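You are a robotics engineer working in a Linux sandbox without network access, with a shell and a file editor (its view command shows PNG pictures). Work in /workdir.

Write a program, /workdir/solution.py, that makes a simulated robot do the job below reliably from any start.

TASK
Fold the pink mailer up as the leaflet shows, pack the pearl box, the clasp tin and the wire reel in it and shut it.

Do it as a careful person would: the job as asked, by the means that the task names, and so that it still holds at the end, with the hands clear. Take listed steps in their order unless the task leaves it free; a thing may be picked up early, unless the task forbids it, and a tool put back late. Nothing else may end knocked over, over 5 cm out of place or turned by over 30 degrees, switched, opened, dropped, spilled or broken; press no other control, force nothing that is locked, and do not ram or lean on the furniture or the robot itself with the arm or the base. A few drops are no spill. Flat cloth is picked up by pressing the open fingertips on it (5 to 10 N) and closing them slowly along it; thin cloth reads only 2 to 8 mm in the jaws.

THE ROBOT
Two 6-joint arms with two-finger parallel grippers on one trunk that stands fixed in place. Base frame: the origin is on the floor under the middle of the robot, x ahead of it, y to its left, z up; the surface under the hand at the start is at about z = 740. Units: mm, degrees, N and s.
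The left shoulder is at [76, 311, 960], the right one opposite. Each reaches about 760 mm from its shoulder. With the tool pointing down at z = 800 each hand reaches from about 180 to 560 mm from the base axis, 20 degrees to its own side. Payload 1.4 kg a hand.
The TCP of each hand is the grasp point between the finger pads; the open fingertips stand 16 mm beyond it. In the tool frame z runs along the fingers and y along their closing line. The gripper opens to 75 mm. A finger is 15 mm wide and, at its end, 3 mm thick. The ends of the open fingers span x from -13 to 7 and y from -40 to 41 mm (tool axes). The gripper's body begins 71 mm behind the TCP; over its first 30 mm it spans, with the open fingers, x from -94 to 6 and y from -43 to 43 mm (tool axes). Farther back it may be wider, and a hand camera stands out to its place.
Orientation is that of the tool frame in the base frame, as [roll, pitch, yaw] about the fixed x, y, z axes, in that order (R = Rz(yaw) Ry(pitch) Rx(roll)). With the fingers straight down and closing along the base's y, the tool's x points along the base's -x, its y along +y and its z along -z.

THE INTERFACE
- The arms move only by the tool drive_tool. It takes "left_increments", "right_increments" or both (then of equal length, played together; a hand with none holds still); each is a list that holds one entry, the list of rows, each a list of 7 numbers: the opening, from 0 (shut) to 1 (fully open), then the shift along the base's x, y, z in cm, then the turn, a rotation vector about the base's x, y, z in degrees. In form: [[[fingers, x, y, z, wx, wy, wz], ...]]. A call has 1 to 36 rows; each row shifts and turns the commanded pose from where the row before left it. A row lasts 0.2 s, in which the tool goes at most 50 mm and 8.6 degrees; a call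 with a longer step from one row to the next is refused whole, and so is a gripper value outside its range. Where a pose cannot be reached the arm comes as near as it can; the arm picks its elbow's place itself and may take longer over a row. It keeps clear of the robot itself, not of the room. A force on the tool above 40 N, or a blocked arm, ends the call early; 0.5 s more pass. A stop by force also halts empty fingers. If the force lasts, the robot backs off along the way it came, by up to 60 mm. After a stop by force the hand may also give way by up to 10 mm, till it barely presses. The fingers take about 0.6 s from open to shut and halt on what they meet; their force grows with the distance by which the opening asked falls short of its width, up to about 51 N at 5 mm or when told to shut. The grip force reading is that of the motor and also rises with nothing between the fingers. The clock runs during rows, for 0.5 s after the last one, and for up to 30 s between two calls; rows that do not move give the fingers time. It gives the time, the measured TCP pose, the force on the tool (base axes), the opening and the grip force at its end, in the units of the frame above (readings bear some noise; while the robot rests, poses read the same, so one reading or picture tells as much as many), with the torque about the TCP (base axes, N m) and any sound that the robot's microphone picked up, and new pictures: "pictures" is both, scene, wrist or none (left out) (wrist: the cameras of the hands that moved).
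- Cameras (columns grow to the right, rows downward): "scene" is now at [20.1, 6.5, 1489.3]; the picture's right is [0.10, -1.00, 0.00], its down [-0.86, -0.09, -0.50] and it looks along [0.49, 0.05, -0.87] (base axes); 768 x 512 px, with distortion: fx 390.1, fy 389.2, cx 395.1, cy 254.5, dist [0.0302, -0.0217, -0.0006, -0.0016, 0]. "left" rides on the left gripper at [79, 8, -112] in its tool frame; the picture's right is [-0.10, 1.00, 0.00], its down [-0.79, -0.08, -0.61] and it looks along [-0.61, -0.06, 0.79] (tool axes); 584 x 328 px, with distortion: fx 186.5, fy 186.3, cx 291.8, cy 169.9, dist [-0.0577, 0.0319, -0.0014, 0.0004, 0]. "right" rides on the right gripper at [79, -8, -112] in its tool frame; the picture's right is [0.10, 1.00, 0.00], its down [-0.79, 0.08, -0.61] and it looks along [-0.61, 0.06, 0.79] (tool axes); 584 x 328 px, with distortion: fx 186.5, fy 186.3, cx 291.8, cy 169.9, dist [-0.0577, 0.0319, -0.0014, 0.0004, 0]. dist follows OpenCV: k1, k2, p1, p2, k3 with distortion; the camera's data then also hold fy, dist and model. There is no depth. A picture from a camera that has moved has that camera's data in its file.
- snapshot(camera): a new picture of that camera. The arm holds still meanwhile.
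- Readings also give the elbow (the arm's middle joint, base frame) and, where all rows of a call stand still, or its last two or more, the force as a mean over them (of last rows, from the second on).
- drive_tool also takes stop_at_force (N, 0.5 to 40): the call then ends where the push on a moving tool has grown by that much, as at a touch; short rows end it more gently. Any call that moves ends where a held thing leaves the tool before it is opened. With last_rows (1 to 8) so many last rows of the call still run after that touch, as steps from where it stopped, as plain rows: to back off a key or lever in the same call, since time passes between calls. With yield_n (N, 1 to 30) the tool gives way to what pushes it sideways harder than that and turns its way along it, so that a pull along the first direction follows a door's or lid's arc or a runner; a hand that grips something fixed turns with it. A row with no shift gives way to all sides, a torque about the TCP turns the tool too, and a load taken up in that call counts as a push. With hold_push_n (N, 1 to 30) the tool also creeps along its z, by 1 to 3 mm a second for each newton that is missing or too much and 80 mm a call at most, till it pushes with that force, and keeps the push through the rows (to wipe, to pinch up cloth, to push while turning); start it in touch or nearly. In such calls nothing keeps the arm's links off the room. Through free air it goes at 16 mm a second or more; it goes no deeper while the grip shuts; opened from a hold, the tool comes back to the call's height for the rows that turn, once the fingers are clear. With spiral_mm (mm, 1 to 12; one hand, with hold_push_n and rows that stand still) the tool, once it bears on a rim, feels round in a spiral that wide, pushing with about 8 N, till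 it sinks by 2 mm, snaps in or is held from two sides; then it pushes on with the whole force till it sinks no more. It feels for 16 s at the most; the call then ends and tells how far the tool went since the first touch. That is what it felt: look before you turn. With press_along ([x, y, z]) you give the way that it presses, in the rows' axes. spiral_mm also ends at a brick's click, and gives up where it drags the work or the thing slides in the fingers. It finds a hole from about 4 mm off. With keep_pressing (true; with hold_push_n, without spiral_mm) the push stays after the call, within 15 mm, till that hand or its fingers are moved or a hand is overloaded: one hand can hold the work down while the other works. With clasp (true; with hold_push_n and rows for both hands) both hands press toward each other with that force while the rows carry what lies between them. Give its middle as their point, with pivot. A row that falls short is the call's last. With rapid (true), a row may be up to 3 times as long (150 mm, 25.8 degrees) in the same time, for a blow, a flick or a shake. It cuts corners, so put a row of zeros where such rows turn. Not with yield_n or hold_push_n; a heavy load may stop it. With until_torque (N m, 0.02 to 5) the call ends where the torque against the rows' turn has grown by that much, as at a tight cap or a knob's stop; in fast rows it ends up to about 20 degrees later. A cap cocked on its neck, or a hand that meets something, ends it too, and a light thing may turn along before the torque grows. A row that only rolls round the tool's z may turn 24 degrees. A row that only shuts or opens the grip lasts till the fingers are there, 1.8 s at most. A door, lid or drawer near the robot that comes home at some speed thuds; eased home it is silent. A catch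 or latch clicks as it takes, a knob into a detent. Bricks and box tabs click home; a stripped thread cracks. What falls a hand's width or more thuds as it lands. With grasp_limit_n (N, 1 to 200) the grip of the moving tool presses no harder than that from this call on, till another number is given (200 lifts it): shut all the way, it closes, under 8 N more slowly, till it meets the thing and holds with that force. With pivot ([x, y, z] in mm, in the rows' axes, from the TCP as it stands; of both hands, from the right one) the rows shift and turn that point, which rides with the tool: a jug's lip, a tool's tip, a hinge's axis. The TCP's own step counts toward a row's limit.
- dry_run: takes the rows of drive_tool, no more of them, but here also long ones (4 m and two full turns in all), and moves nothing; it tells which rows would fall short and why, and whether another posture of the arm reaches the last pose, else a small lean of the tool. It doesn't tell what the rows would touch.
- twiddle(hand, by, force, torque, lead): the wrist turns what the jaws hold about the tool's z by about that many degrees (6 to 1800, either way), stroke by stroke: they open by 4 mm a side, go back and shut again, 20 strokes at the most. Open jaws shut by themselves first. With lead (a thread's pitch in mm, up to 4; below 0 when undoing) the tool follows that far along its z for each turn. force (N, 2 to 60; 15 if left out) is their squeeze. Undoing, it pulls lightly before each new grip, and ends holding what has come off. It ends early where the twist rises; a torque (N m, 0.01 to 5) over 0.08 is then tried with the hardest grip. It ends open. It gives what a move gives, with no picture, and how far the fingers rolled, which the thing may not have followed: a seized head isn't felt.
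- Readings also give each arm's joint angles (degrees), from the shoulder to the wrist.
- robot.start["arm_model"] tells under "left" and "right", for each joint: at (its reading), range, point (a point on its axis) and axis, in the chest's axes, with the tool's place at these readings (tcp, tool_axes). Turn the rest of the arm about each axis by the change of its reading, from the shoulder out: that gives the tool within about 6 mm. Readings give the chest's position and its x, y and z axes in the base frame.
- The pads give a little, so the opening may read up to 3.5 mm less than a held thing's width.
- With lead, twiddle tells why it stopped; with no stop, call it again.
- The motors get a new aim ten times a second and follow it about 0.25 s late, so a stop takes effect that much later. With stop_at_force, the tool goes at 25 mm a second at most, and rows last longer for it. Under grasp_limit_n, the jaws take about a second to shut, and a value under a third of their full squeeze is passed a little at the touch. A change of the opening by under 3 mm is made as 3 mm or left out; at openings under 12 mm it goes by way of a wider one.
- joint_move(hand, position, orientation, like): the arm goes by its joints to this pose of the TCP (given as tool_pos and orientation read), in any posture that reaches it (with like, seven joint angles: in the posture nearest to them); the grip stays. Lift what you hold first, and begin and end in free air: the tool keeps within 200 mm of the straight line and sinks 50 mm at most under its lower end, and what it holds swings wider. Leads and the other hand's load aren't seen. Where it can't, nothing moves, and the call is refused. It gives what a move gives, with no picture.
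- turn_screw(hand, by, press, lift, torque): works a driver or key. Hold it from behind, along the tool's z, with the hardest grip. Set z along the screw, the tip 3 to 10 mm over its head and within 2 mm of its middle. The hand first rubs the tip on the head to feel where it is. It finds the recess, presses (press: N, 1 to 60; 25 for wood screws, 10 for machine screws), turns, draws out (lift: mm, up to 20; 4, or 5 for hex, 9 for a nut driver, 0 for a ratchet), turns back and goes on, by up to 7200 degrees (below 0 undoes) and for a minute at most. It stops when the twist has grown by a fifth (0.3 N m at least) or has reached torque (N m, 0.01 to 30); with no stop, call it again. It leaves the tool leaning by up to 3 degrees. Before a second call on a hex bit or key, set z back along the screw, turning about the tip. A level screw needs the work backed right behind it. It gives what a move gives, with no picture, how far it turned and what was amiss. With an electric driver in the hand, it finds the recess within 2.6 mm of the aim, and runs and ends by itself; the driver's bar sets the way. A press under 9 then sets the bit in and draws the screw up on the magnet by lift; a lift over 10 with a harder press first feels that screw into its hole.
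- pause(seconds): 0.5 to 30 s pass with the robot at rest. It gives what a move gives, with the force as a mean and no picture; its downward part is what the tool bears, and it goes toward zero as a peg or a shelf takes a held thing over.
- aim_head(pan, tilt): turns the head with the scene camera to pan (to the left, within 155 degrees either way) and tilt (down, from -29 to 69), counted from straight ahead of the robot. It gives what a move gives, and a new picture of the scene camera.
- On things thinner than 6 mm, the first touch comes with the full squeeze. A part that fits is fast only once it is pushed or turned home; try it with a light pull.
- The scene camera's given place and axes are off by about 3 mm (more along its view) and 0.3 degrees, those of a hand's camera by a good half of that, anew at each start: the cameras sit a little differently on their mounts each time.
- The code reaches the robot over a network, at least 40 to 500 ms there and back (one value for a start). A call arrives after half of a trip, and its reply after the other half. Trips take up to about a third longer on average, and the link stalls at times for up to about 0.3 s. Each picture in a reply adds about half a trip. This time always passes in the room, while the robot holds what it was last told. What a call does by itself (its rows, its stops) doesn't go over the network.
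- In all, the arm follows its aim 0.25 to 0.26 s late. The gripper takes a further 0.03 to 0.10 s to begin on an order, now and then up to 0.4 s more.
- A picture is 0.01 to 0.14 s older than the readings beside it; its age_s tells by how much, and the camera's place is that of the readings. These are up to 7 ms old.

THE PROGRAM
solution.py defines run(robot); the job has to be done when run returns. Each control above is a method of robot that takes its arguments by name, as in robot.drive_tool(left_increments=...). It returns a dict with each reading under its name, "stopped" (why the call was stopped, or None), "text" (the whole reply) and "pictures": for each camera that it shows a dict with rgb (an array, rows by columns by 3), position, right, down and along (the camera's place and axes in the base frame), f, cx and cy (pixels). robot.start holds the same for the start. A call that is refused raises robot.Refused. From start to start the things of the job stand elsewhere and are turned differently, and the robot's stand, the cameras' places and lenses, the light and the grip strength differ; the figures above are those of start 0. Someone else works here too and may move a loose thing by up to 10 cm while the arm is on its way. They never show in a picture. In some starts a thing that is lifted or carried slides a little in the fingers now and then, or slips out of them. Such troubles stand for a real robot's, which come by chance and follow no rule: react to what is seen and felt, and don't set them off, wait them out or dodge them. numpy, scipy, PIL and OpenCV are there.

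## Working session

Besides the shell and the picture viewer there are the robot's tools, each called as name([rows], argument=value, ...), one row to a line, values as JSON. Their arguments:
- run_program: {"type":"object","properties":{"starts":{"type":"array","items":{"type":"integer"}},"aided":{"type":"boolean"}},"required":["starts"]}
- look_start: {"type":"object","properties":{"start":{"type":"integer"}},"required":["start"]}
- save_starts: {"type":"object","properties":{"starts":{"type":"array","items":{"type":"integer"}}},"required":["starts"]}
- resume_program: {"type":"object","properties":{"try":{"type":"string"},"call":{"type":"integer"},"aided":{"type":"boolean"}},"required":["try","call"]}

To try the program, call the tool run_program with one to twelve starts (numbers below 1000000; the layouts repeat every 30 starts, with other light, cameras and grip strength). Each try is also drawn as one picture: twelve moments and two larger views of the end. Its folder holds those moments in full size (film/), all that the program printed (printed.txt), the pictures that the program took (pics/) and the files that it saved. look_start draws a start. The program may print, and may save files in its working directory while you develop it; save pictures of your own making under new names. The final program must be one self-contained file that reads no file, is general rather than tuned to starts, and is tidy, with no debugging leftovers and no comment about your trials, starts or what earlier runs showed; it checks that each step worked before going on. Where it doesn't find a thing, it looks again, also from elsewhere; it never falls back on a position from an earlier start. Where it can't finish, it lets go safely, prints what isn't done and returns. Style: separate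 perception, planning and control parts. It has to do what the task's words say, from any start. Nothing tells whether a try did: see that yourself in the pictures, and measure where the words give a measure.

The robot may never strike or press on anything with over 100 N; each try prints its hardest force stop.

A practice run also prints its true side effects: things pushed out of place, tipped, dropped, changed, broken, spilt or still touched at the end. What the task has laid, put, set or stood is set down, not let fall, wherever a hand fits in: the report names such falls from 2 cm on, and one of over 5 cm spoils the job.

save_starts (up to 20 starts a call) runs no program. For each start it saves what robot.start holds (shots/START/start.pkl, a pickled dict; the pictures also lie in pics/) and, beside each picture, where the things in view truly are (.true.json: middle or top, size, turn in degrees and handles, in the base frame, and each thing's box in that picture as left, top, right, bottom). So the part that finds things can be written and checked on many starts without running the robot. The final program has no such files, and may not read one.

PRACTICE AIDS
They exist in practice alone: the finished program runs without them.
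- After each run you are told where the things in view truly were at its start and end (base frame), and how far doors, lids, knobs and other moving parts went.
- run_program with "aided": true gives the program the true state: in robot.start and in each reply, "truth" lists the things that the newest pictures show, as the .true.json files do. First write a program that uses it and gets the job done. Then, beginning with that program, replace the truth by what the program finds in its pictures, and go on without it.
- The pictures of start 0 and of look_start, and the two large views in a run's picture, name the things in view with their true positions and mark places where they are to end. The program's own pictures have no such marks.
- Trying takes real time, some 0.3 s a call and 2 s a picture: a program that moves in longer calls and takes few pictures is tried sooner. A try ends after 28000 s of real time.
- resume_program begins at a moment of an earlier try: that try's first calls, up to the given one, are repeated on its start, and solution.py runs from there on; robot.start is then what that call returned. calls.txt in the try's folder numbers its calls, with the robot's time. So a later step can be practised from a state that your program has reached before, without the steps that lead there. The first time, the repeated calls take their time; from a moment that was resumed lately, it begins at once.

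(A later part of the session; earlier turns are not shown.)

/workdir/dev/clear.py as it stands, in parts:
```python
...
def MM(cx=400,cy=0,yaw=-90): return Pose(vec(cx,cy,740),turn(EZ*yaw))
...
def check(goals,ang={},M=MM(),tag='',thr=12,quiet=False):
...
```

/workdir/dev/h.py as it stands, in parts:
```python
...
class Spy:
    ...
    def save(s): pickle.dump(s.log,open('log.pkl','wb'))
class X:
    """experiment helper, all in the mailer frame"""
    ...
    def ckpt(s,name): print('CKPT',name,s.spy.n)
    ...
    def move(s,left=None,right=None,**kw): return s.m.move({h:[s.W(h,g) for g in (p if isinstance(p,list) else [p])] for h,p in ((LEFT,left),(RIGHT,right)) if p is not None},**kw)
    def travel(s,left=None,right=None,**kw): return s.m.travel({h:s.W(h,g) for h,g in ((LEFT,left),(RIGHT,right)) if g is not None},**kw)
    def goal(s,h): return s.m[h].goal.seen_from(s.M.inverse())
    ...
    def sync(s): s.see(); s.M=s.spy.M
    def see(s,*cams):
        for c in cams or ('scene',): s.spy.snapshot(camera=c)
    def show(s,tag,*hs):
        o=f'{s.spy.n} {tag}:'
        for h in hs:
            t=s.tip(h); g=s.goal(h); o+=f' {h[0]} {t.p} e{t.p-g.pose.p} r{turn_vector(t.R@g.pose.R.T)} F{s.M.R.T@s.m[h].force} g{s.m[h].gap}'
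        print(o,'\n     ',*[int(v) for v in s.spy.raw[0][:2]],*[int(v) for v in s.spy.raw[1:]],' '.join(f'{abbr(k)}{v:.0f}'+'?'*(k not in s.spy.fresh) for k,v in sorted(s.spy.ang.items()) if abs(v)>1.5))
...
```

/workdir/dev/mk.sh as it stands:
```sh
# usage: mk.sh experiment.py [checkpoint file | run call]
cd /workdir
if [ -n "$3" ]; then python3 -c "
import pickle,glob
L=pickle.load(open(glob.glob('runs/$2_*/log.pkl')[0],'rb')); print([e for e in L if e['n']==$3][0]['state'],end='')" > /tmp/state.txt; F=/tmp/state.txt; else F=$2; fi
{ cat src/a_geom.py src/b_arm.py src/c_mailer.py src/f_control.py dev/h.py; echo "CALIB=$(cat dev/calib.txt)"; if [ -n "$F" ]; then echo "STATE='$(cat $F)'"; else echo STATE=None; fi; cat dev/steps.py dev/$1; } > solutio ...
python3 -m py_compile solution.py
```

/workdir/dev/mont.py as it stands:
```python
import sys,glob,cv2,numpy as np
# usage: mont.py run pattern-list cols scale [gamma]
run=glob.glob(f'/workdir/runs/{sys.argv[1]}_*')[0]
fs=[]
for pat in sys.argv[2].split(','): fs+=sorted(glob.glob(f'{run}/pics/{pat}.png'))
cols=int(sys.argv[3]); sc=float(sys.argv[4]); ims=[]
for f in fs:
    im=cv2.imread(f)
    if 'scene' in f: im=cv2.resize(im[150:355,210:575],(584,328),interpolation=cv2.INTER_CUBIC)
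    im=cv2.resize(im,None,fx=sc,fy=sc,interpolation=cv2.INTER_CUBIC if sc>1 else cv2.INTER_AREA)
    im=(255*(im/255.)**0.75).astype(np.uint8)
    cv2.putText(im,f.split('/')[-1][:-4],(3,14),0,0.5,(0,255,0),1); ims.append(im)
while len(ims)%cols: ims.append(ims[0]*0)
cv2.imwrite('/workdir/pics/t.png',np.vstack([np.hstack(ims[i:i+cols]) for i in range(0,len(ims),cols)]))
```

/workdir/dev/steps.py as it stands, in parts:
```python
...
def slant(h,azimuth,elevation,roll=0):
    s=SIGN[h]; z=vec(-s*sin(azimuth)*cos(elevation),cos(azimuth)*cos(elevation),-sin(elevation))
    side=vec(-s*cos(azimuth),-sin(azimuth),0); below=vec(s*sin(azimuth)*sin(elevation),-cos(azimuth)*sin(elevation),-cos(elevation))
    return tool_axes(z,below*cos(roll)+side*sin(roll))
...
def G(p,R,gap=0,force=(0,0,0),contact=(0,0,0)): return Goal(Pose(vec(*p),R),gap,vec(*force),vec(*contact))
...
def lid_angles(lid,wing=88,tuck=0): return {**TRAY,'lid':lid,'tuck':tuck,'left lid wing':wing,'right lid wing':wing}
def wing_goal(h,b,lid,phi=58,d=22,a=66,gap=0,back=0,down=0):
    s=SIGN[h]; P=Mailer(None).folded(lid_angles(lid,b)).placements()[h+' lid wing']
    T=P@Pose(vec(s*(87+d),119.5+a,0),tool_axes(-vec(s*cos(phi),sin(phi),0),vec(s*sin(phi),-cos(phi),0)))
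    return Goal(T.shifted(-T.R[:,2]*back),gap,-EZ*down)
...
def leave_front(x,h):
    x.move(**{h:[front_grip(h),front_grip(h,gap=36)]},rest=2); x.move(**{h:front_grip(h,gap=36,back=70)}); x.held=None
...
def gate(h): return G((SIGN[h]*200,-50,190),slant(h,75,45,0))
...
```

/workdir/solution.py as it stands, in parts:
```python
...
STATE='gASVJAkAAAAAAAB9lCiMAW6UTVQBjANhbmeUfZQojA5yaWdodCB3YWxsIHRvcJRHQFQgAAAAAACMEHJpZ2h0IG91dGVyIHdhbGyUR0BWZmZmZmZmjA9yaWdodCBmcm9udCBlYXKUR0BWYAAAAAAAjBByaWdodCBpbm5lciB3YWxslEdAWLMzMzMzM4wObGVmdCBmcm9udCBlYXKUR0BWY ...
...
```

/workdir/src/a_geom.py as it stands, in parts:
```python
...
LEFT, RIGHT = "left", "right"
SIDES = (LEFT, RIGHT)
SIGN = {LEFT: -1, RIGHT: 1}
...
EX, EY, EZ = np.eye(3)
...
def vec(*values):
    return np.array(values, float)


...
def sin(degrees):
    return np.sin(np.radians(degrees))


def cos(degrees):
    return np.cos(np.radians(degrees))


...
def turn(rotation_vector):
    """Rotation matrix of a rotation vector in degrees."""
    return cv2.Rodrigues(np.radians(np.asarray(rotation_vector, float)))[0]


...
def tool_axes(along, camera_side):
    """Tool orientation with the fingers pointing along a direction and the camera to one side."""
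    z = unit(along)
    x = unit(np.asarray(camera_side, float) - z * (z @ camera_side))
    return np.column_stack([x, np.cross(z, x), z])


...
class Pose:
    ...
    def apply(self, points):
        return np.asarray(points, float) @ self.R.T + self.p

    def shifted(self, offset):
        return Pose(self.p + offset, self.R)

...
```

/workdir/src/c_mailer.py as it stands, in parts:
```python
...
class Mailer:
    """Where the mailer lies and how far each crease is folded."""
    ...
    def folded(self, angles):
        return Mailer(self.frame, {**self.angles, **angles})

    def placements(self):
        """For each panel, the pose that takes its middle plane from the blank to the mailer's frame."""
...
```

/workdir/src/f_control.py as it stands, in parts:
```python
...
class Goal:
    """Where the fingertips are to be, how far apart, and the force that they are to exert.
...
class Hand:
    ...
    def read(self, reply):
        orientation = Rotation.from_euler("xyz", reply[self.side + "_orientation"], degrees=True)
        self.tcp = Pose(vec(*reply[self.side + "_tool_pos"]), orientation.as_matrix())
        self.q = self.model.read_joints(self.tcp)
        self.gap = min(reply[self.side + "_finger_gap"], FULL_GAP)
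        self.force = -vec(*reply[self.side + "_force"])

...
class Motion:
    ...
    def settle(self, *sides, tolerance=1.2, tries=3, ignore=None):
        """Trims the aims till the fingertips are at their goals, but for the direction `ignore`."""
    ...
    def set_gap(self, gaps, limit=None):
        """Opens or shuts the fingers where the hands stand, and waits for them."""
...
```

```bash
cd /workdir; cat >> dev/steps.py <<'EOF'

def crease_wings(x,top=66):
    def both(b,lid,**k): return {h:wing_goal(h,b,lid,45,33,70,**k) for h in SIDES}
    def path(L): return {h:[p[h] for p in L] for h in SIDES}
    L=x.spy.ang['lid']+x.spy.ang['back wall']-88
    x.travel(**both(0,L,gap=36,back=70)); x.move(**both(0,L,gap=36)); x.m.settle(*SIDES)
    x.m.set_gap({h:0 for h in SIDES},limit=200); x.see(); x.show('grip',*SIDES)
    x.move(**path([both(b,2,down=1) for b in np.linspace(0,top,5)[1:]]),speed=70); x.m.settle(*SIDES,tolerance=1.5); x.spy.pause(seconds=3); x.see(); x.show('in',*SIDES)
    x.move(**path([both(40,2),both(40,2,gap=24),both(40,2,gap=24,back=60)]),speed=70); x.see(); x.show('out',*SIDES)
def paddle_goal(h,b,L,el=58,tau=8,off=0,load=1,rest=35):
    s=SIGN[h]; P=Mailer(None).folded(lid_angles(L,b)).placements(); c=P[h+' lid wing'].apply(vec(s*138,207,-1.5))
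    R=turn(EZ*s*tau*cos(el))@turn(EY*s*tau*sin(el))@slant(h,0,el,0)
    depth=np.interp(L,(0,50),(30,16)); contact=vec(np.interp(L,(0,50),(-12,-3)),np.sign(R[0,1])*-s*(3+0.17*depth+off),-depth)
    N=(20+2.65*(b-max(rest,0.5*b)))/(51*sin(b))*(b>rest)
    arm=(c-P['lid'].apply(vec(0,119.5,0)))*vec(0,1,1); M=(35+2.4*L+1.5*max(0,L-25))*(L>3)
    F=-EX*s*N+M/2*np.cross(EX,arm)/(arm@arm)-EZ*0.15*N
    return Goal(Pose(c-R@contact,R),0,load*F,contact)
def paddles(x,low=48,top=96):
    def both(b,L,**k): return {h:paddle_goal(h,b,L,**k) for h in SIDES}
    def path(L): return {h:[p[h] for p in L] for h in SIDES}
    a=x.spy.ang; L=a['lid']+a['back wall']-88; b0=min(a[h+' lid wing'] for h in SIDES)
    x.move(**{h:Goal(x.goal(h).pose.shifted(vec(SIGN[h]*25,0,0))) for h in SIDES})
    x.travel(**both(b0,L,off=35,load=0)); x.move(**both(b0,L,off=10,load=0)); x.m.settle(*SIDES,tolerance=1.5); x.see(); x.show('ready',*SIDES)
    for seq in ((b0,55,68),(82,top)):
        x.move(**path([both(b,L) for b in seq]),speed=40); x.see(); x.show(f'b {seq[-1]}',*SIDES)
    for seq in ((12,24),(35,low)):
        x.move(**path([both(top,L) for L in seq]),speed=40); x.see(); x.show(f'lid {seq[-1]}',*SIDES)
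    x.spy.pause(seconds=3)
    x.move(**path([both(92,36,load=0.5),both(88,32,load=0,off=4),both(88,32,load=0,off=45)]),speed=50); x.see(); x.show('off',*SIDES)
def corner_goal(L,t,r=40,c=42,X0=10,tilt=None,wide=None,down=0,lift=0,h=RIGHT):
    P=Mailer(None).folded(lid_angles(L,88,t)).placements()
    front=P['tuck'].apply(vec(X0,229+r,-1.5)); rear=P['lid'].apply(vec(X0,229-c,-1.5)); d=rear-front
    gap=wide or np.linalg.norm(d); th=np.degrees(np.arctan2(d[2],d[1])) if tilt is None else tilt
    y=vec(0,cos(th),sin(th)); R=tool_axes(vec(0,sin(th),-cos(th)),EX*SIGN[h])
    p=front+y*gap/2 if (tilt is None or th>np.degrees(np.arctan2(d[2],d[1]))) else rear-y*gap/2
    return Goal(Pose(p+EZ*lift,R),gap,-EZ*down)
def corner(x):
    h=RIGHT; a=x.spy.ang; L,t=a['lid']+a['back wall']-88,a['tuck']
    x.travel(**{k:gate(k) for k in SIDES}); 
    s=lambda lift: corner_goal(L,t,tilt=-8,wide=70,lift=lift)
    x.travel(right=Goal(s(45).pose.shifted(vec(60,0,0)),70)); x.move(right=[s(30),s(8)]); x.m.settle(h); x.see(); x.show('ready',h)
    for g,tag in [(corner_goal(L+5,t+5,tilt=-6,wide=70,down=2),'a'),(corner_goal(43,72,tilt=-3,wide=68,down=3),'b'),(corner_goal(53,78,down=3.5),'53 78'),(corner_goal(54,92,down=4),'54 92'),(corner_goal(54,106,down=4),'54 106'),(corner_goal(54,118,down=4),'54 118'),(corner_goal(64,118,down=5),'64 118')]:
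        x.move(right=g,speed=30,keep_trim=True,grasp_limit_n=200); x.see(); x.show(tag,h)
EOF
cat > dev/t.py <<'EOF'
exec(open('/workdir/dev/clear.py').read())
M=MM(412,0,-90)
for b in (0,30,66): check({h:wing_goal(h,b,2,45,33,70) for h in SIDES},lid_angles(2,b,67),M,f'grip {b}',8)
check({h:wing_goal(h,0,2,45,33,70,gap=36,back=70) for h in SIDES},lid_angles(2,0,67),M,f'back',8)
check({h:wing_goal(h,40,2,45,33,70,gap=24,back=60) for h in SIDES},lid_angles(2,40,67),M,f'out',8)
for b,L in ((39,2),(68,2),(92,2),(92,24),(92,48)): check({h:paddle_goal(h,b,L) for h in SIDES},lid_angles(L,b,67),M,f'pad {b} {L}',12); print('    ',paddle_goal(RIGHT,b,L).pose.p,paddle_goal(RIGHT,b,L).pose.R[:,2]*100)
for L,t,k in ((28,66,dict(tilt=-8,wide=70,lift=45)),(28,66,dict(tilt=-8,wide=70)),(43,72,dict(tilt=-3,wide=68)),(53,78,{}),(54,100,{}),(54,118,{}),(64,118,{})):
    g=corner_goal(L,t,**k); check({RIGHT:g,LEFT:gate(LEFT)},lid_angles(L,88,t),M,f'corner {L} {t}',12); print('    ',g.pose.p,g.pose.R[:,2]*100,round(g.gap))
EOF
python3 dev/t.py | cut -c1-260
```

```text
grip 0  l q[ 12.  33.  88.  48.  46. -74.] mg40 wind0 r q[ 12.  33.  88.  48.  46. -74.] mg40 wind0 | l.finger-left lid wing -2, r.finger-right lid wing -2
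grip 30  l q[ 16.  16. 115.  13.  61. -34.] mg59 wind0 r q[ 16.  16. 115.  13.  61. -34.] mg59 wind0 | l.finger-left lid wing -2, r.finger-right lid wing -2
grip 66  l q[ 29.  10. 125.  -0.  93.   3.] mg50 wind0 r q[ 29.  10. 125.  -0.  93.   3.] mg50 wind0 | l.finger-left lid wing -2, r.finger-right lid wing -2
back  l q[  5.  31.  79.  65.  45. -83.] mg23 wind0 r q[  5.  31.  79.  65.  45. -83.] mg23 wind0 | 
out  l q[ 15.   2. 122.  16.  66. -26.] mg53 wind0 r q[ 15.   2. 122.  16.  66. -26.] mg53 wind0 | 
pad 39 2  l q[ 23.  17. 114.  17.  95.  20.] mg61 wind5 r q[ 23.  17. 114.  17.  95.  20.] mg61 wind5 | l.finger-left lid wing 5, r.finger-right lid wing 5
     [131.  34. 120.] [-14.  52. -84.]
pad 68 2  l q[ 27.  16. 115.  17.  97.  23.] mg60 wind12 r q[ 27.  16. 115.  17.  97.  23.] mg60 wind12 | l.finger-left lid wing 5, r.finger-right lid wing 5
     [111.  18. 120.] [-14.  52. -84.]
pad 92 2  l q[ 31.  17. 113.  18.  98.  26.] mg62 wind15 r q[ 31.  17. 113.  18.  98.  26.] mg62 wind15 | l.finger-left lid wing 5, r.finger-right lid wing 5, l.finger-tuck 7, r.finger-tuck 7
     [ 91.  14. 120.] [-14.  52. -84.]
pad 92 24  l q[ 33.  14. 121.  13. 100.  28.] mg54 wind14 r q[ 33.  14. 121.  13. 100.  28.] mg54 wind14 | l.finger-left lid wing 4, r.finger-right lid wing 4, l.finger-tuck 7, r.finger-tuck 7
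     [ 90. -15. 102.] [-14.  52. -84.]
pad 92 48  l q[ 35.  15. 128.   5. 101.  30.] mg47 wind14 r q[ 35.  15. 128.   5. 101.  30.] mg47 wind14 | l.finger-lid -2, r.finger-lid -2, l.finger-left lid wing 4, r.finger-right lid wing 4, l.finger-tuck 6, r.finger-tuck 6
     [ 90. -33.  72.] [-14.  52. -84.]
corner 28 66  r q[ 41.  65.  14. 108.  85. -49.] mg-21 wind0 l q[  2.  -2. 119.  46.  47. -67.] mg42 wind0 | 
     [ 10.   5. 203.] [  0. -14. -99.] 70
corner 28 66  r q[ 41.  69.  14. 103.  85. -49.] mg-21 wind0 l q[  2.  -2. 119.  46.  47. -67.] mg42 wind0 | 
     [ 10.   5. 158.] [  0. -14. -99.] 70
corner 43 72  r q[ 44.  54.  48.  81.  88. -46.] mg7 wind0 l q[  2.  -2. 119.  46.  47. -67.] mg42 wind0 | 
     [ 10. -17. 131.] [   0.   -5. -100.] 68
corner 53 78  r q[ 46.  50.  60.  71.  89. -44.] mg17 wind0 l q[  2.  -2. 119.  46.  47. -67.] mg42 wind0 | 
     [ 10. -26. 109.] [   0.   -2. -100.] 66
corner 54 100  r q[ 48.  42.  76.  55.  98. -42.] mg33 wind0 l q[  2.  -2. 119.  46.  47. -67.] mg42 wind0 | 
     [ 10. -21. 102.] [  0.  18. -98.] 55
corner 54 118  r q[ 50.  38.  85.  45. 104. -41.] mg43 wind0 l q[  2.  -2. 119.  46.  47. -67.] mg42 wind0 | 
     [ 10. -15. 100.] [  0.  32. -95.] 45
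corner 64 118  r q[ 54.  35.  97.  30. 113. -40.] mg58 wind0 l q[  2.  -2. 119.  46.  47. -67.] mg42 wind0 | 
     [ 10. -20.  87.] [  0.  48. -88.] 45
```

```bash
cd /workdir; cat >> dev/steps.py <<'EOF'
def paddle_goal(h,b,L,el=58,tau=13,off=0,load=1,rest=35):
    s=SIGN[h]; P=Mailer(None).folded(lid_angles(L,b)).placements()['lid']
    n=np.interp(b,(0,40,70,90),(-5,28,41,38)); d=np.interp(b,(70,85),(51,38)); c=P.apply(vec(s*(87+d*cos(b)+4.5+off),119.5+66,n))
    R=turn(EZ*s*tau*cos(el))@turn(EY*s*tau*sin(el))@slant(h,0,el,0)
    N=(20+2.65*(b-max(rest,0.5*b)))/(d*sin(b))*(b>rest)
    arm=(c-P.apply(vec(0,119.5,0)))*vec(0,1,1); M=(35+2.4*L+1.5*max(0,L-25))*(L>3)
    return G(c,R,0,load*(-EX*s*N+M/2*np.cross(EX,arm)/(arm@arm)-EZ*0.15*N))
def corner_goal(L,t,r=40,c=42,X0=10,tilt=None,wide=None,down=0,lift=0,h=RIGHT,lean=28):
    P=Mailer(None).folded(lid_angles(L,88,t)).placements()
    front=P['tuck'].apply(vec(X0,229+r,-1.5)); rear=P['lid'].apply(vec(X0,229-c,-1.5)); d=rear-front
    gap=wide or np.linalg.norm(d); th=np.degrees(np.arctan2(d[2],d[1])) if tilt is None else tilt
    y=vec(0,cos(th),sin(th)); R=turn(EX*th)@slant(h,90,90-lean,0)
    p=front+y*gap/2 if (tilt is None or th>np.degrees(np.arctan2(d[2],d[1]))) else rear-y*gap/2
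    return Goal(Pose(p+EZ*lift-R[:,2]*2,R),gap,-EZ*down)
EOF
cat > dev/t.py <<'EOF'
exec(open('/workdir/dev/clear.py').read())
for M in (MM(412,0,-90),MM(385,0,-90)):
  check({h:wing_goal(h,66,2,45,33,70) for h in SIDES},lid_angles(2,66,67),M,f'grip',8)
  for b,L in ((39,2),(92,2),(92,48)): check({h:paddle_goal(h,b,L) for h in SIDES},lid_angles(L,b,67),M,f'pad {b} {L}',12); print('    ',paddle_goal(RIGHT,b,L).pose.p,paddle_goal(RIGHT,b,L).pose.R[:,2]*100)
  for L,t,k in ((28,66,dict(tilt=-8,wide=70,lift=45)),(28,66,dict(tilt=-8,wide=70)),(53,78,{}),(54,118,{}),(64,118,{})):
    g=corner_goal(L,t,**k); check({RIGHT:g,LEFT:gate(LEFT)},lid_angles(L,88,t),M,f'corner {L} {t}',12); print('    ',g.pose.p,g.pose.R[:,2]*100,round(g.gap))
EOF
python3 dev/t.py | cut -c1-260
```

```text
grip  l q[ 29.  10. 125.  -0.  93.   3.] mg50 wind0 r q[ 29.  10. 125.  -0.  93.   3.] mg50 wind0 | l.finger-left lid wing -2, r.finger-right lid wing -2
pad 39 2  l q[ 21.  15. 114.  17.  88.  18.] mg61 wind5 r q[ 21.  15. 114.  17.  88.  18.] mg61 wind5 | l.finger-left lid wing 7, r.finger-right lid wing 7
     [131.  32. 130.] [-22.  51. -83.]
pad 92 2  l q[ 28.  16. 113.  18.  92.  23.] mg62 wind22 r q[ 28.  16. 113.  18.  92.  23.] mg62 wind22 | l.finger-left lid wing 6, r.finger-right lid wing 6, l.finger-tuck 10, r.finger-tuck 10
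     [ 90.  21. 130.] [-22.  51. -83.]
pad 92 48  l q[ 31.  16. 126.   5.  94.  26.] mg49 wind19 r q[ 31.  16. 126.   5.  94.  26.] mg49 wind19 | l.finger-left lid wing 5, r.finger-right lid wing 5, l.finger-lid 5, r.finger-lid 5, l.finger-tuck 11, r.finger-tuck 11
     [ 90. -15.  83.] [-22.  51. -83.]
corner 28 66  r q[ 33.  41.  54.  75.  63. -53.] mg13 wind0 l q[  2.  -2. 119.  46.  47. -67.] mg42 wind0 | 
     [ 11.   6. 205.] [-47. -12. -87.] 70
corner 28 66  r q[ 33.  40.  66.  65.  63. -53.] mg23 wind0 l q[  2.  -2. 119.  46.  47. -67.] mg42 wind0 | 
     [ 11.   6. 160.] [-47. -12. -87.] 70
corner 53 78  r q[ 37.  30.  93.  40.  67. -50.] mg48 wind0 l q[  2.  -2. 119.  46.  47. -67.] mg42 wind0 | 
     [ 11. -26. 111.] [-47.  -2. -88.] 66
corner 54 118  r q[ 41.  21. 114.  13.  81. -51.] mg61 wind0 l q[  2.  -2. 119.  46.  47. -67.] mg42 wind0 | r.finger-tuck 12
     [ 11. -15. 102.] [-47.  28. -84.] 45
corner 64 118  r q[ 45.  19. 125.  -4.  88. -51.] mg50 wind0 l q[  2.  -2. 119.  46.  47. -67.] mg42 wind0 | r.finger-tuck 12
     [ 11. -21.  88.] [-47.  43. -77.] 45
grip  l q[ 31.   6. 130.  -1.  95.   5.] mg45 wind0 r q[ 31.   6. 130.  -1.  95.   5.] mg45 wind0 | l.finger-left lid wing -2, r.finger-right lid wing -2
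pad 39 2  l q[ 23.  10. 121.  16.  89.  19.] mg54 wind5 r q[ 23.  10. 121.  16.  89.  19.] mg54 wind5 | l.finger-left lid wing 7, r.finger-right lid wing 7
     [131.  32. 130.] [-22.  51. -83.]
pad 92 2  l q[ 30.  11. 119.  17.  93.  25.] mg56 wind22 r q[ 30.  11. 119.  17.  93.  25.] mg56 wind22 | l.finger-left lid wing 6, r.finger-right lid wing 6, l.finger-tuck 10, r.finger-tuck 10
     [ 90.  21. 130.] [-22.  51. -83.]
pad 92 48  l q[ 33.  11. 131.   4.  95.  28.] mg44 wind18 r q[ 33.  11. 131.   4.  95.  28.] mg44 wind18 | l.finger-left lid wing 5, r.finger-right lid wing 5, l.finger-lid 5, r.finger-lid 5, l.finger-tuck 11, r.finger-tuck 11
     [ 90. -15.  83.] [-22.  51. -83.]
corner 28 66  r q[ 35.  34.  66.  70.  63. -51.] mg18 wind0 l q[  2.  -8. 125.  46.  47. -67.] mg42 wind0 | 
     [ 11.   6. 205.] [-47. -12. -87.] 70
corner 28 66  r q[ 35.  34.  76.  60.  63. -51.] mg28 wind0 l q[  2.  -8. 125.  46.  47. -67.] mg42 wind0 | 
     [ 11.   6. 160.] [-47. -12. -87.] 70
corner 53 78  r q[ 39.  26. 100.  36.  68. -47.] mg52 wind0 l q[  2.  -8. 125.  46.  47. -67.] mg42 wind0 | 
     [ 11. -26. 111.] [-47.  -2. -88.] 66
corner 54 118  r q[ 44.  17. 119.  11.  82. -48.] mg56 wind0 l q[  2.  -8. 125.  46.  47. -67.] mg42 wind0 | r.finger-tuck 12
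     [ 11. -15. 102.] [-47.  28. -84.] 45
corner 64 118  r q[ 49.  16. 130.  -5.  91. -49.] mg45 wind0 l q[  2.  -8. 125.  46.  47. -67.] mg42 wind0 | r.finger-tuck 12
     [ 11. -21.  88.] [-47.  43. -77.] 45
```

```bash
cd /workdir; cat > dev/e36.py <<'EOF'
def run(robot):
    x=X(robot,8,STATE)
    try:
        x.travel(right=gate(RIGHT)); leave_front(x,LEFT); x.travel(left=gate(LEFT)); x.sync(); x.show('free'); x.ckpt('free')
        crease_wings(x); x.sync(); x.ckpt('creased')
        paddles(x); x.sync(); x.ckpt('wings')
        corner(x); x.ckpt('in')
    except Failure as e: print('FAIL',e)
    finally: x.spy.save()
EOF
sh dev/mk.sh e36.py 074 424
cat > dev/pr.sh <<'EOF'
# compact print of a run's log
sed -E 's/ (LBE|LFE|LIW|LOW|LWT|RBE|RFE|RIW|ROW|RWT)[0-9-]+\??//g; s/ r\[[^]]*\]//g; s/ +/ /g; s/\[ /[/g' /workdir/runs/$1_*/printed.txt | tr '\n' '|' | sed -E 's/ ?\| ([0-9]+ -?[0-9]+ -?[0-9]+ [0-9]+)/ => \1/g' | tr '|' '\n' | cut -c1-${2:-230}
EOF
```

```text
(no output)
```

resume_program(try="074_start8", call=424, aided=true)

```text
start 8: the program ran to its end; ended at 838 s after 39 calls; force stops 0; side effects: none; picture: runs/075_start8/film.png
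truly, at the start (base frame, mm): pink mailer middle [394.0, -21.0, 741.0], turned -88.0 degrees; pearl box middle [666.0, 266.0, 748.0], turned 91.0 degrees; pink mailer inside top [398.0, -21.0, 743.0], turned -88.0 degrees; clasp tin middle [423.0, 296.0, 748.0], turned 148.0 degrees; wire reel middle [491.0, -398.0, 748.0], turned 29.0 degrees; pink mailer right wall top middle [400.0, -186.0, 741.0], turned to 0.0 degrees (shut 90.0, open 0.0); pink mailer right outer wall middle [399.0, -151.0, 741.0], turned to -0.0 degrees (shut 90.0, open 0.0); pink mailer right front ear middle [312.0, -144.0, 741.0], turned to -0.0 degrees (shut 90.0, open 0.0); pink mailer right inner wall middle [402.0, -220.0, 741.0], turned to 0.0 degrees (shut 90.0, open 0.0); pink mailer left front ear middle [303.0, 95.0, 741.0], turned to -0.0 degrees (shut 90.0, open 0.0); pink mailer left outer wall middle [389.0, 109.0, 741.0], turned to -0.0 degrees (shut 90.0, open 0.0); pink mailer left wall top middle [387.0, 144.0, 741.0], turned to 0.0 degrees (shut 90.0, open 0.0); pink mailer right back ear middle [485.0, -138.0, 741.0], turned to 0.0 degrees (shut 90.0, open 0.0); pink mailer left inner wall middle [386.0, 178.0, 741.0], turned to 0.0 degrees (shut 90.0, open 0.0); pink mailer front wall middle [306.0, -25.0, 741.0], turned to 0.0 degrees (shut 90.0, open 0.0); pink mailer left back ear middle [476.0, 102.0, 741.0], turned to 0.0 degrees (shut 90.0, open 0.0)
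truly, at the end (base frame, mm): pink mailer middle [419.0, 0.0, 741.0], turned -89.0 degrees; pearl box middle [425.0, -1.0, 751.0], turned -179.0 degrees; pink mailer inside top [423.0, 0.0, 743.0], turned -89.0 degrees; clasp tin middle [419.0, 46.0, 751.0], turned 63.0 degrees; wire reel middle [424.0, -54.0, 751.0], turned 134.0 degrees; pink mailer right lid wing middle [453.0, -100.0, 858.0], turned to 55.4 degrees (shut 90.0, open 0.0); pink mailer left lid wing middle [449.0, 101.0, 858.0], turned to 55.5 degrees (shut 90.0, open 0.0); pink mailer right wall top middle [421.0, -95.0, 805.0], turned to 80.6 degrees (shut 90.0, open 0.0); pink mailer left wall top middle [417.0, 95.0, 805.0], turned to 81.2 degrees (shut 90.0, open 0.0); pink mailer right outer wall middle [421.0, -99.0, 773.0], turned to 89.6 degrees (shut 90.0, open 0.0); pink mailer left outer wall middle [417.0, 98.0, 773.0], turned to 89.6 degrees (shut 90.0, open 0.0); pink mailer right inner wall middle [421.0, -92.0, 775.0], turned to 98.6 degrees (shut 90.0, open 0.0); pink mailer left inner wall middle [417.0, 91.0, 775.0], turned to 98.1 degrees (shut 90.0, open 0.0); pink mailer tuck flap middle [440.0, 0.0, 923.0], turned to 66.7 degrees (shut 90.0, open 0.0); pink mailer lid middle [470.0, 1.0, 859.0], turned to 2.7 degrees (shut 90.0, open 0.0); pink mailer front wall middle [362.0, -1.0, 773.0], turned to 89.7 degrees (shut 90.0, open 0.0)
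truly, parts that move: pink mailer right wall top turns from 90 (shut) to 0 (open) degrees: 0 at the start, 0 to 80.6 on the way, 80.6 at the end; pink mailer right outer wall turns from 90 (shut) to 0 (open) degrees: -0 at the start, -0 to 89.6 on the way, 89.6 at the end; pink mailer right front ear turns from 90 (shut) to 0 (open) degrees: -0 at the start, -0 to -0 on the way, -0 at the end; pink mailer right inner wall turns from 90 (shut) to 0 (open) degrees: 0 at the start, 0 to 98.8 on the way, 98.6 at the end; pink mailer left front ear turns from 90 (shut) to 0 (open) degrees: -0 at the start, -0 to -0 on the way, -0 at the end; pink mailer left outer wall turns from 90 (shut) to 0 (open) degrees: -0 at the start, -0 to 89.6 on the way, 89.6 at the end; pink mailer left wall top turns from 90 (shut) to 0 (open) degrees: 0 at the start, 0 to 81.2 on the way, 81.2 at the end; pink mailer right back ear turns from 90 (shut) to 0 (open) degrees: 0 at the start, 0 to 0 on the way, 0 at the end
12 1 -89 0 BW90 FW90? LBE90? LFE90? LIW98 LOW90 LWT81 RBE90? RFE90? RIW99 ROW90 RWT81 tuck67
442 in: l [-99.9  26.8 133.4] e[ 0.6 -1.8 -1. ] r[-0.4  0.1  0.1] F[ 0.2 -0.7  0.3] g2.0 r [101.5  26.7 132.3] e[ 1.  -1.9 -2.2] r[-0.4 -0.2 -0.1] F[ 0.9 -0.3  1.6] g2.2 
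      410 1 -90 0 BW90 FW90? LBE90? LFE90? LIW98 LLW66 LOW90 LWT81 RBE90? RFE90? RIW99 RLW66 ROW90 RWT81 tuck67
444 out: l [-142.8   11.4  179.2] e[2.  1.1 2.3] r[ 0.9 -0.  -0.2] F[-0.3 -3.9  0.9] g24.0 r [145.3  11.9 178. ] e[0.5 1.7 1.1] r[0.4 0.2 0.1] F[ 1.3 -0.4  0.6] g24.2 
      414 0 -90 0 BW90 FW90? LBE90? LFE90? LIW98 LLW37 LOW90 LWT81 RBE90? RFE90? RIW99 RLW37 ROW90 RWT81 tuck67
CKPT creased 445
450 ready: l [-142.4   35.1  130.9] e[-0.   1.1  0.2] r[ 0.2  0.4 -0.1] F[-0.5  0.4 -0.1] g0.0 r [142.3  33.4 130.6] e[-0.1 -0.6 -0.1] r[ 0.2 -0.3 -0.1] F[-0.6  1.   0.3] g0.0 
      414 0 -90 0 BW90 FW90? LBE90? LFE90? LIW98 LLW37 LOW90 LWT81 RBE90? RFE90? RIW99 RLW37 ROW90 RWT81 tuck67
452 b 68: l [-104.9   20.   131.3] e[5.7 0.9 0.5] r[ 0.3 -0.5 -0.8] F[ 0.3 -1.5 -0.2] g0.0 r [105.   21.1 130.8] e[-5.6  1.9 -0. ] r[0.3 0.6 0.7] F[-0.3 -2.3 -0.6] g0.0 
      418 0 -89 0 BW90 FW90? LBE90? LFE90? LIW98 LLW70 LOW90 LWT81 RBE90? RFE90? RIW99 RLW70 ROW90 RWT81 tuck67
454 b 96: l [-81.3  20.9 132.8] e[ 6.3 -0.4  2. ] r[-0.1 -1.1 -0.7] F[6.2 1.8 1. ] g0.0 r [ 80.3  21.6 132. ] e[-7.2  0.3  1.2] r[-0.2  1.3  0.4] F[-4.6  0.5  0.8] g0.0 
      421 0 -89 0 BW90 FW90? LBE90? LFE90? LIW98 LLW99 LOW90 LWT81 lid-2 RBE90? RFE90? RIW99 RLW100 ROW90 RWT81 tuck67
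456 lid 24: l [-81.    1.7 116.2] e[6.5 2.9 4.8] r[ 0.7 -1.6 -0.3] F[ 2.2 -1.7 -1.6] g0.0 r [ 81.1   2.5 114.5] e[-6.4  3.8  3.1] r[0.8 1.5 0.2] F[-2.9 -1.2 -2. ] g0.0 
      421 0 -89 0 BW90? FW90 LBE90? LFE90? LIW98 LLW98 LOW90 LWT81 lid6 RBE90? RFE90? RIW99 RLW98 ROW90 RWT81 tuck80
458 lid 48: l [-81.5 -11.2  89.6] e[6.1 4.  6.7] r[ 1.1 -1.7 -0.1] F[ 3.5 -0.7 -3.1] g0.0 r [ 81.6 -11.3  89.7] e[-5.9  3.8  6.7] r[0.5 1.9 0.1] F[-4.1  0.3 -4.1] g0.0 
      421 0 -89 0 BW90? FW90 LBE90? LFE90? LIW98 LLW97 LOW90 LWT81 lid14 RBE90? RFE90? RIW99 RLW97 ROW90 RWT81 tuck103
461 off: l [-138.2   -6.5  104.7] e[-0.3  0.9  2.2] r[ 0.4  0.2 -0.4] F[-0.9 -1.4  0. ] g0.0 r [136.6  -5.9 102.4] e[-1.2  1.6 -0. ] r[ 0.3 -0.4 -0.1] F[ 0.6 -1.5  0.3] g0.0 
      419 0 -89 0 BW90? FW90 LBE90? LFE90? LIW98 LLW56 LOW90 LWT81 lid3 RBE90? RFE90? RIW99 RLW55 ROW90 RWT81 tuck67
CKPT wings 462
   MARGIN right [ 70.9  51.5 231.2] [ 23.4  53.4  24.2  95.3  61.5 -63. ]
FAIL margin
```

```bash
cd /workdir; ls runs/075_start8/pics; python3 dev/mont.py 075 '*scene' 3 1.0
```

```text
490_scene.json
490_scene.png
495_scene.json
495_scene.png
502_scene.json
502_scene.png
508_scene.json
508_scene.png
510_scene.json
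510_scene.png
511_scene.json
511_scene.png
516_scene.json
516_scene.png
518_scene.json
518_scene.png
520_scene.json
520_scene.png
522_scene.json
522_scene.png
524_scene.json
524_scene.png
527_scene.json
527_scene.png
528_scene.json
528_scene.png
```

View /workdir/pics/t.png

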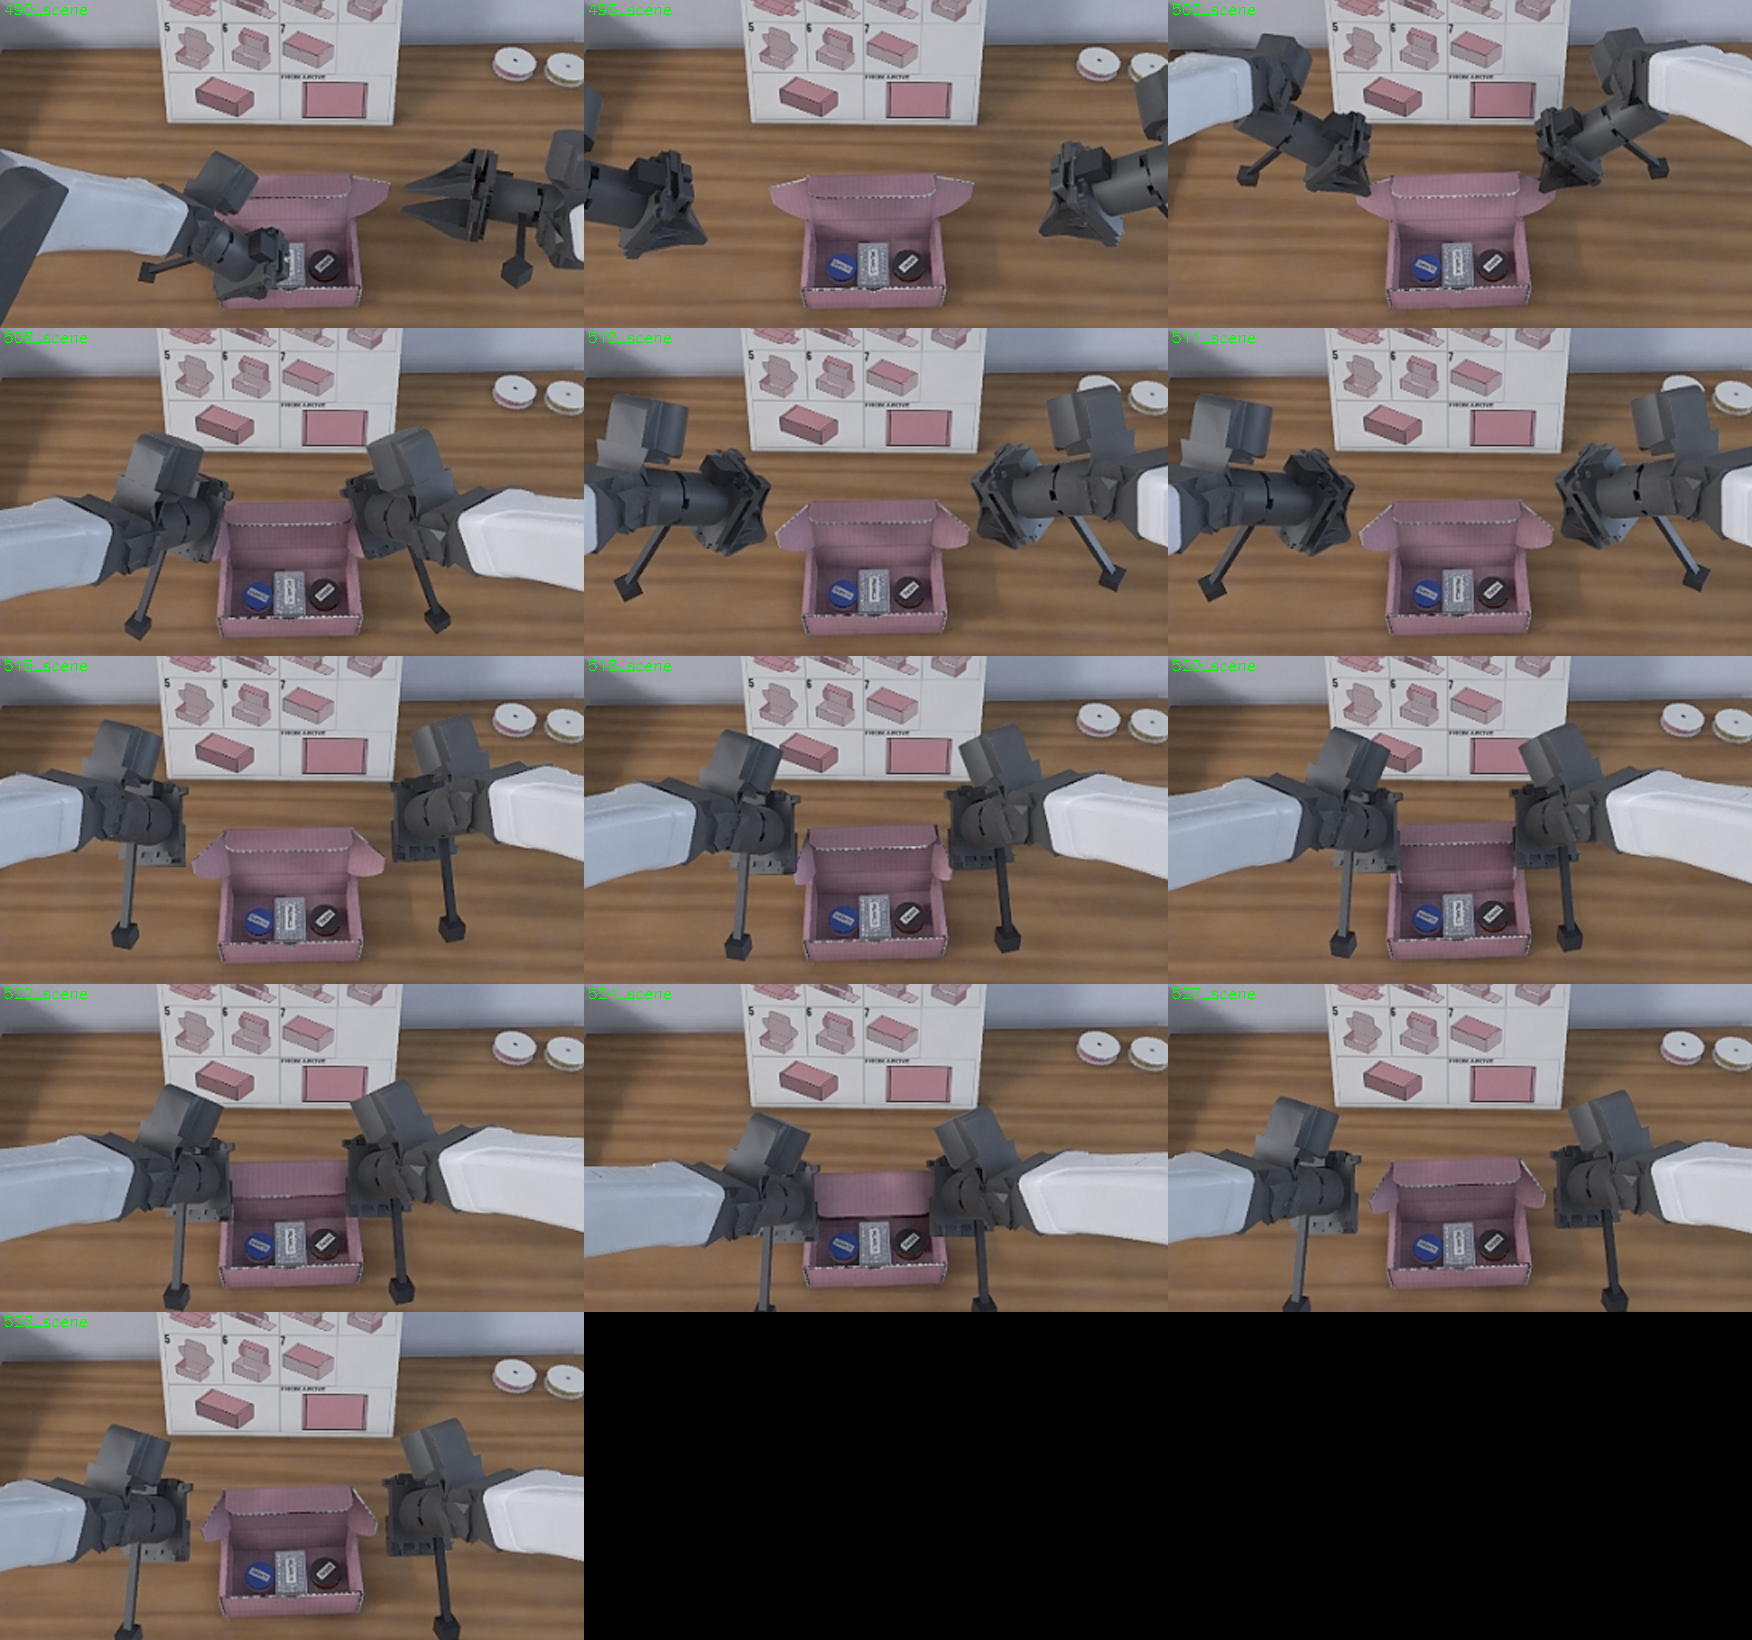

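```bash
cd /workdir; sh dev/pr.sh 058 260 | tail -9; sh dev/pr.sh 066 250 | sed -n 1,12p; sh dev/pr.sh 065 250 | sed -n 3,10p
```

```text
337 off: r [95. -4.2 110.5] e[1. 0.8 0.5] F[-0.8 3.3 0.5] g0.0 => 439 -4 -86 0 BW89 FW89 RLW-3
CKPT tray 341
348 grip: l [-116.5 62. 137.8] e[0.5 0.7 -0.6] F[0.1 0.5 0.3] g2.0 r [116.7 62.7 140.3] e[-0.3 1.4 1.9] F[-0.2 -1. 0.2] g2.0 => 439 -5 -85 0 BW89? FW89
353 in: l [-83.9 30.6 139. ] e[2.1 -0.7 -0.5] F[-1.5 -1.6 -0.7] g2.0 r [84.8 33.2 140.8] e[-1.2 1.8 1.3] F[-0.1 0. -2.7] g2.0 => 440 -5 -84 0 BW89? FW89 LLW90 lid-2 RLW94
355 lid 20: l [-86.1 7. 125.3] e[0.9 -0.3 -0.3] F[-1.2 -0.2 -4. ] g2.0 r [85.7 9.7 126.9] e[-1.3 2.4 1.3] F[1.5 -0.2 -0.4] g2.0 => 443 -5 -84 0 BW89? FW89 LLW87 lid16 RLW92
357 lid 47: l [-87.4 -14.4 95.1] e[-0.4 0.4 -0.5] F[-0.4 -0.3 -5. ] g2.0 r [85.7 -13.3 95.7] e[-1.3 1.5 0.2] F[-0.1 -0.2 -2. ] g2.0 => 445 -3 -85 0 BW89? FW89 LLW88 lid44 RLW90
360 open: l [-88.5 -13.2 97.3] e[-0.5 1.6 1.7] F[-1.3 -0.3 3.7] g14.1 r [89.2 -11.2 97.7] e[1.2 3.6 2.1] F[-0.3 -1.2 0.6] g14.1 => 445 -3 -85 0 BW89? FW90 LLW83 lid24 RLW83
362 out: l [-91.9 -57.6 104.2] e[-1. 1.3 -0. ] F[0.3 -0.8 1.7] g14.1 r [92.1 -57.7 103.2] e[1.2 1.2 -1.1] F[0.3 -0.8 -0.5] g14.1 => 444 -4 -85 0 BW89? FW90 LLW83 lid24 RLW83
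CKPT wings 362
368 hold: l [-96.8 -34.6 66.8] e[-1.8 0.4 0.8] F[-0.5 1.1 -13.3] g0.0 => 444 -4 -85 0 BW91 FW90 LLW83 lid23 RLW83
376 grip: r [39.6 3.2 190.8] e[-0.4 1.9 -0.8] F[-1.1 0.3 -1. ] g2.2 => 444 -4 -85 0 BW91 FW90 LLW81 lid22 RLW80
379 low: r [39.9 -70.7 125.3] e[-0.1 -4. -0.3] F[-0.8 1.4 -6.6] g2.2 => 443 -5 -86 0 BW91? FW90 LLW89 lid62 RLW88 tuck2
 MARGIN right [40. -24.3 161.8] [57.4 37.2 145.3 -91.1 133.5 -83.8]
382 bent: r [38.4 -26.3 162.5] e[-1.6 -1.9 0.7] F[-2.8 3.7 -3.3] g2.0 => 446 -4 -85 1 BW91? FW90 LLW88 lid35 RLW85 tuck54
384 off: r [47.7 -71.5 183.7] e[-0.1 -0.5 -0.6] F[0.6 -1.4 0.9] g29.9 => 445 -5 -85 0 BW88 FW90 LLW86 lid35 RLW85 tuck28
CKPT bent 384
388 ready: r [1.4 -30.9 177.5] e[1.4 0.1 -3.2] F[2.3 -2.6 -0.9] g0.0 => 445 -5 -85 0 BW89 FW90 LLW86 lid34 RLW85 tuck29
390 46 48: r [2.2 -55. 140.5] e[2.2 1.5 -6.3] F[2.7 -1.7 -1.7] g0.0 => 445 -5 -85 0 BW89? FW90 LLW88 lid49 RLW88 tuck41
392 50 70: r [2.6 -60.3 117.2] e[2.6 -0.8 -6.6] F[-0.1 1.9 -1.8] g0.0 => 445 -5 -85 0 BW89? FW90 LLW88 lid61 RLW88 tuck40
394 50 92: r [3.3 -49.2 110.8] e[3.3 2.4 -0.2] F[0. 1.6 -4.9] g0.0 => 455 1 -79 0 BW89? FW90 LLW89 lid64 RLW88 tuck40
396 51 110: r [4.9 -39.1 98.5] e[4.9 3.5 -3.2] F[0.2 2.1 -2.5] g0.0 => 464 8 -72 0 BW89? FW90 LLW89 lid70 RLW88 tuck38
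378 bent: r [41.5 5.1 173.8] e[1.5 2.8 1. ] F[-2.8 2.9 -2.6] g2.2 => 445 -3 -84 0 BW88 FW90 LLW50 lid16 RLW52 tuck73
380 off: r [51.4 -51.3 192.9] e[3.6 2.4 -1.8] F[0.9 -0.5 0.2] g30.1 => 444 -4 -85 0 BW88 FW90 LLW48 lid20 RLW51 tuck40
CKPT bent 380
385 ready: r [2.3 -2.3 190.8] e[2.3 1.9 -3.4] F[0.7 -1.8 -1. ] g0.0 => 444 -4 -85 0 BW89 FW90 LLW48 lid20 RLW51 tuck40
387 36 54: r [-1.5 -19.5 167.9] e[-1.5 21.8 6.3] F[0.9 -2.8 -4.1] g0.0 => 444 -5 -85 0 BW89? FW90 LLW44 lid26 RLW50 tuck65
389 44 72: r [-2.6 -21.7 153.8] e[-2.6 30.5 19.3] F[3.3 -4.1 -5.6] g0.0 => 444 -5 -85 0 BW89? FW90 LLW39 lid26 RLW46 tuck87
391 48 92: r [-2.3 -32. 126.6] e[-2.3 17.9 11.7] F[-0.5 0. -3.7] g0.0 => 444 -5 -85 0 BW89? FW90 LLW38 lid26 RLW44 tuck108
393 50 111: r [6.3 -35.7 94.2] e[6.3 5.6 -8.9] F[0.4 0.3 -0.1] g0.0 => 444 -5 -85 0 BW89? FW90 LLW40 lid21 RLW43 tuck56
```

```bash
cd /workdir; cat >> dev/steps.py <<'EOF'
def paddle_goal(h,b,L,el=58,tau=21,off=0,load=1,rest=35):
    s=SIGN[h]; P=Mailer(None).folded(lid_angles(L,b)).placements()['lid']
    n=np.interp(b,(0,40,70,90),(-5,26,38,39)); d=np.interp(b,(60,75),(51,41)); c=P.apply(vec(s*(87+d*cos(b)+4+off),119.5+68,n))
    R=turn(EZ*s*tau*cos(el))@turn(EY*s*tau*sin(el))@slant(h,0,el,0)
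    N=0.75*(20+2.65*(b-max(rest,0.5*b)))/(d*sin(b))*(b>rest)
    arm=(c-P.apply(vec(0,119.5,0)))*vec(0,1,1); M=(35+2.4*L+1.5*max(0,L-25))*(L>3)
    return G(c,R,0,load*(-EX*s*N+M/2*np.cross(EX,arm)/(arm@arm)-EZ*0.15*N))
def corner(x):
    h=RIGHT; a=x.spy.ang; L,t=a['lid']+a['back wall']-88,a['tuck']
    x.travel(**{k:gate(k) for k in SIDES}); 
    s=lambda lift: corner_goal(L,t,tilt=-8,wide=70,lift=lift)
    x.travel(right=Goal(s(30).pose.shifted(vec(90,-10,0)),70)); x.move(right=[s(28),s(8)]); x.m.settle(h); x.see(); x.show('ready',h)
    for g,tag in [(corner_goal(L+5,t+5,tilt=-6,wide=70,down=2),'a'),(corner_goal(43,72,tilt=-3,wide=68,down=3),'b'),(corner_goal(53,78,down=3.5),'53 78'),(corner_goal(54,92,down=4),'54 92'),(corner_goal(54,106,down=4),'54 106'),(corner_goal(54,118,down=4),'54 118'),(corner_goal(64,118,down=5),'64 118')]:
        x.move(right=g,speed=30,keep_trim=True,grasp_limit_n=200); x.see(); x.show(tag,h)
EOF
cat > dev/e36.py <<'EOF'
def run(robot):
    x=X(robot,8,STATE)
    try:
        x.sync()
        paddles(x,top=94); x.sync(); x.ckpt('wings')
        if x.spy.ang['lid']>18: corner(x); x.ckpt('in')
    except Failure as e: print('FAIL',e)
    finally: x.spy.save()
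EOF
sh dev/mk.sh e36.py 075 445
```

```text
(no output)
```

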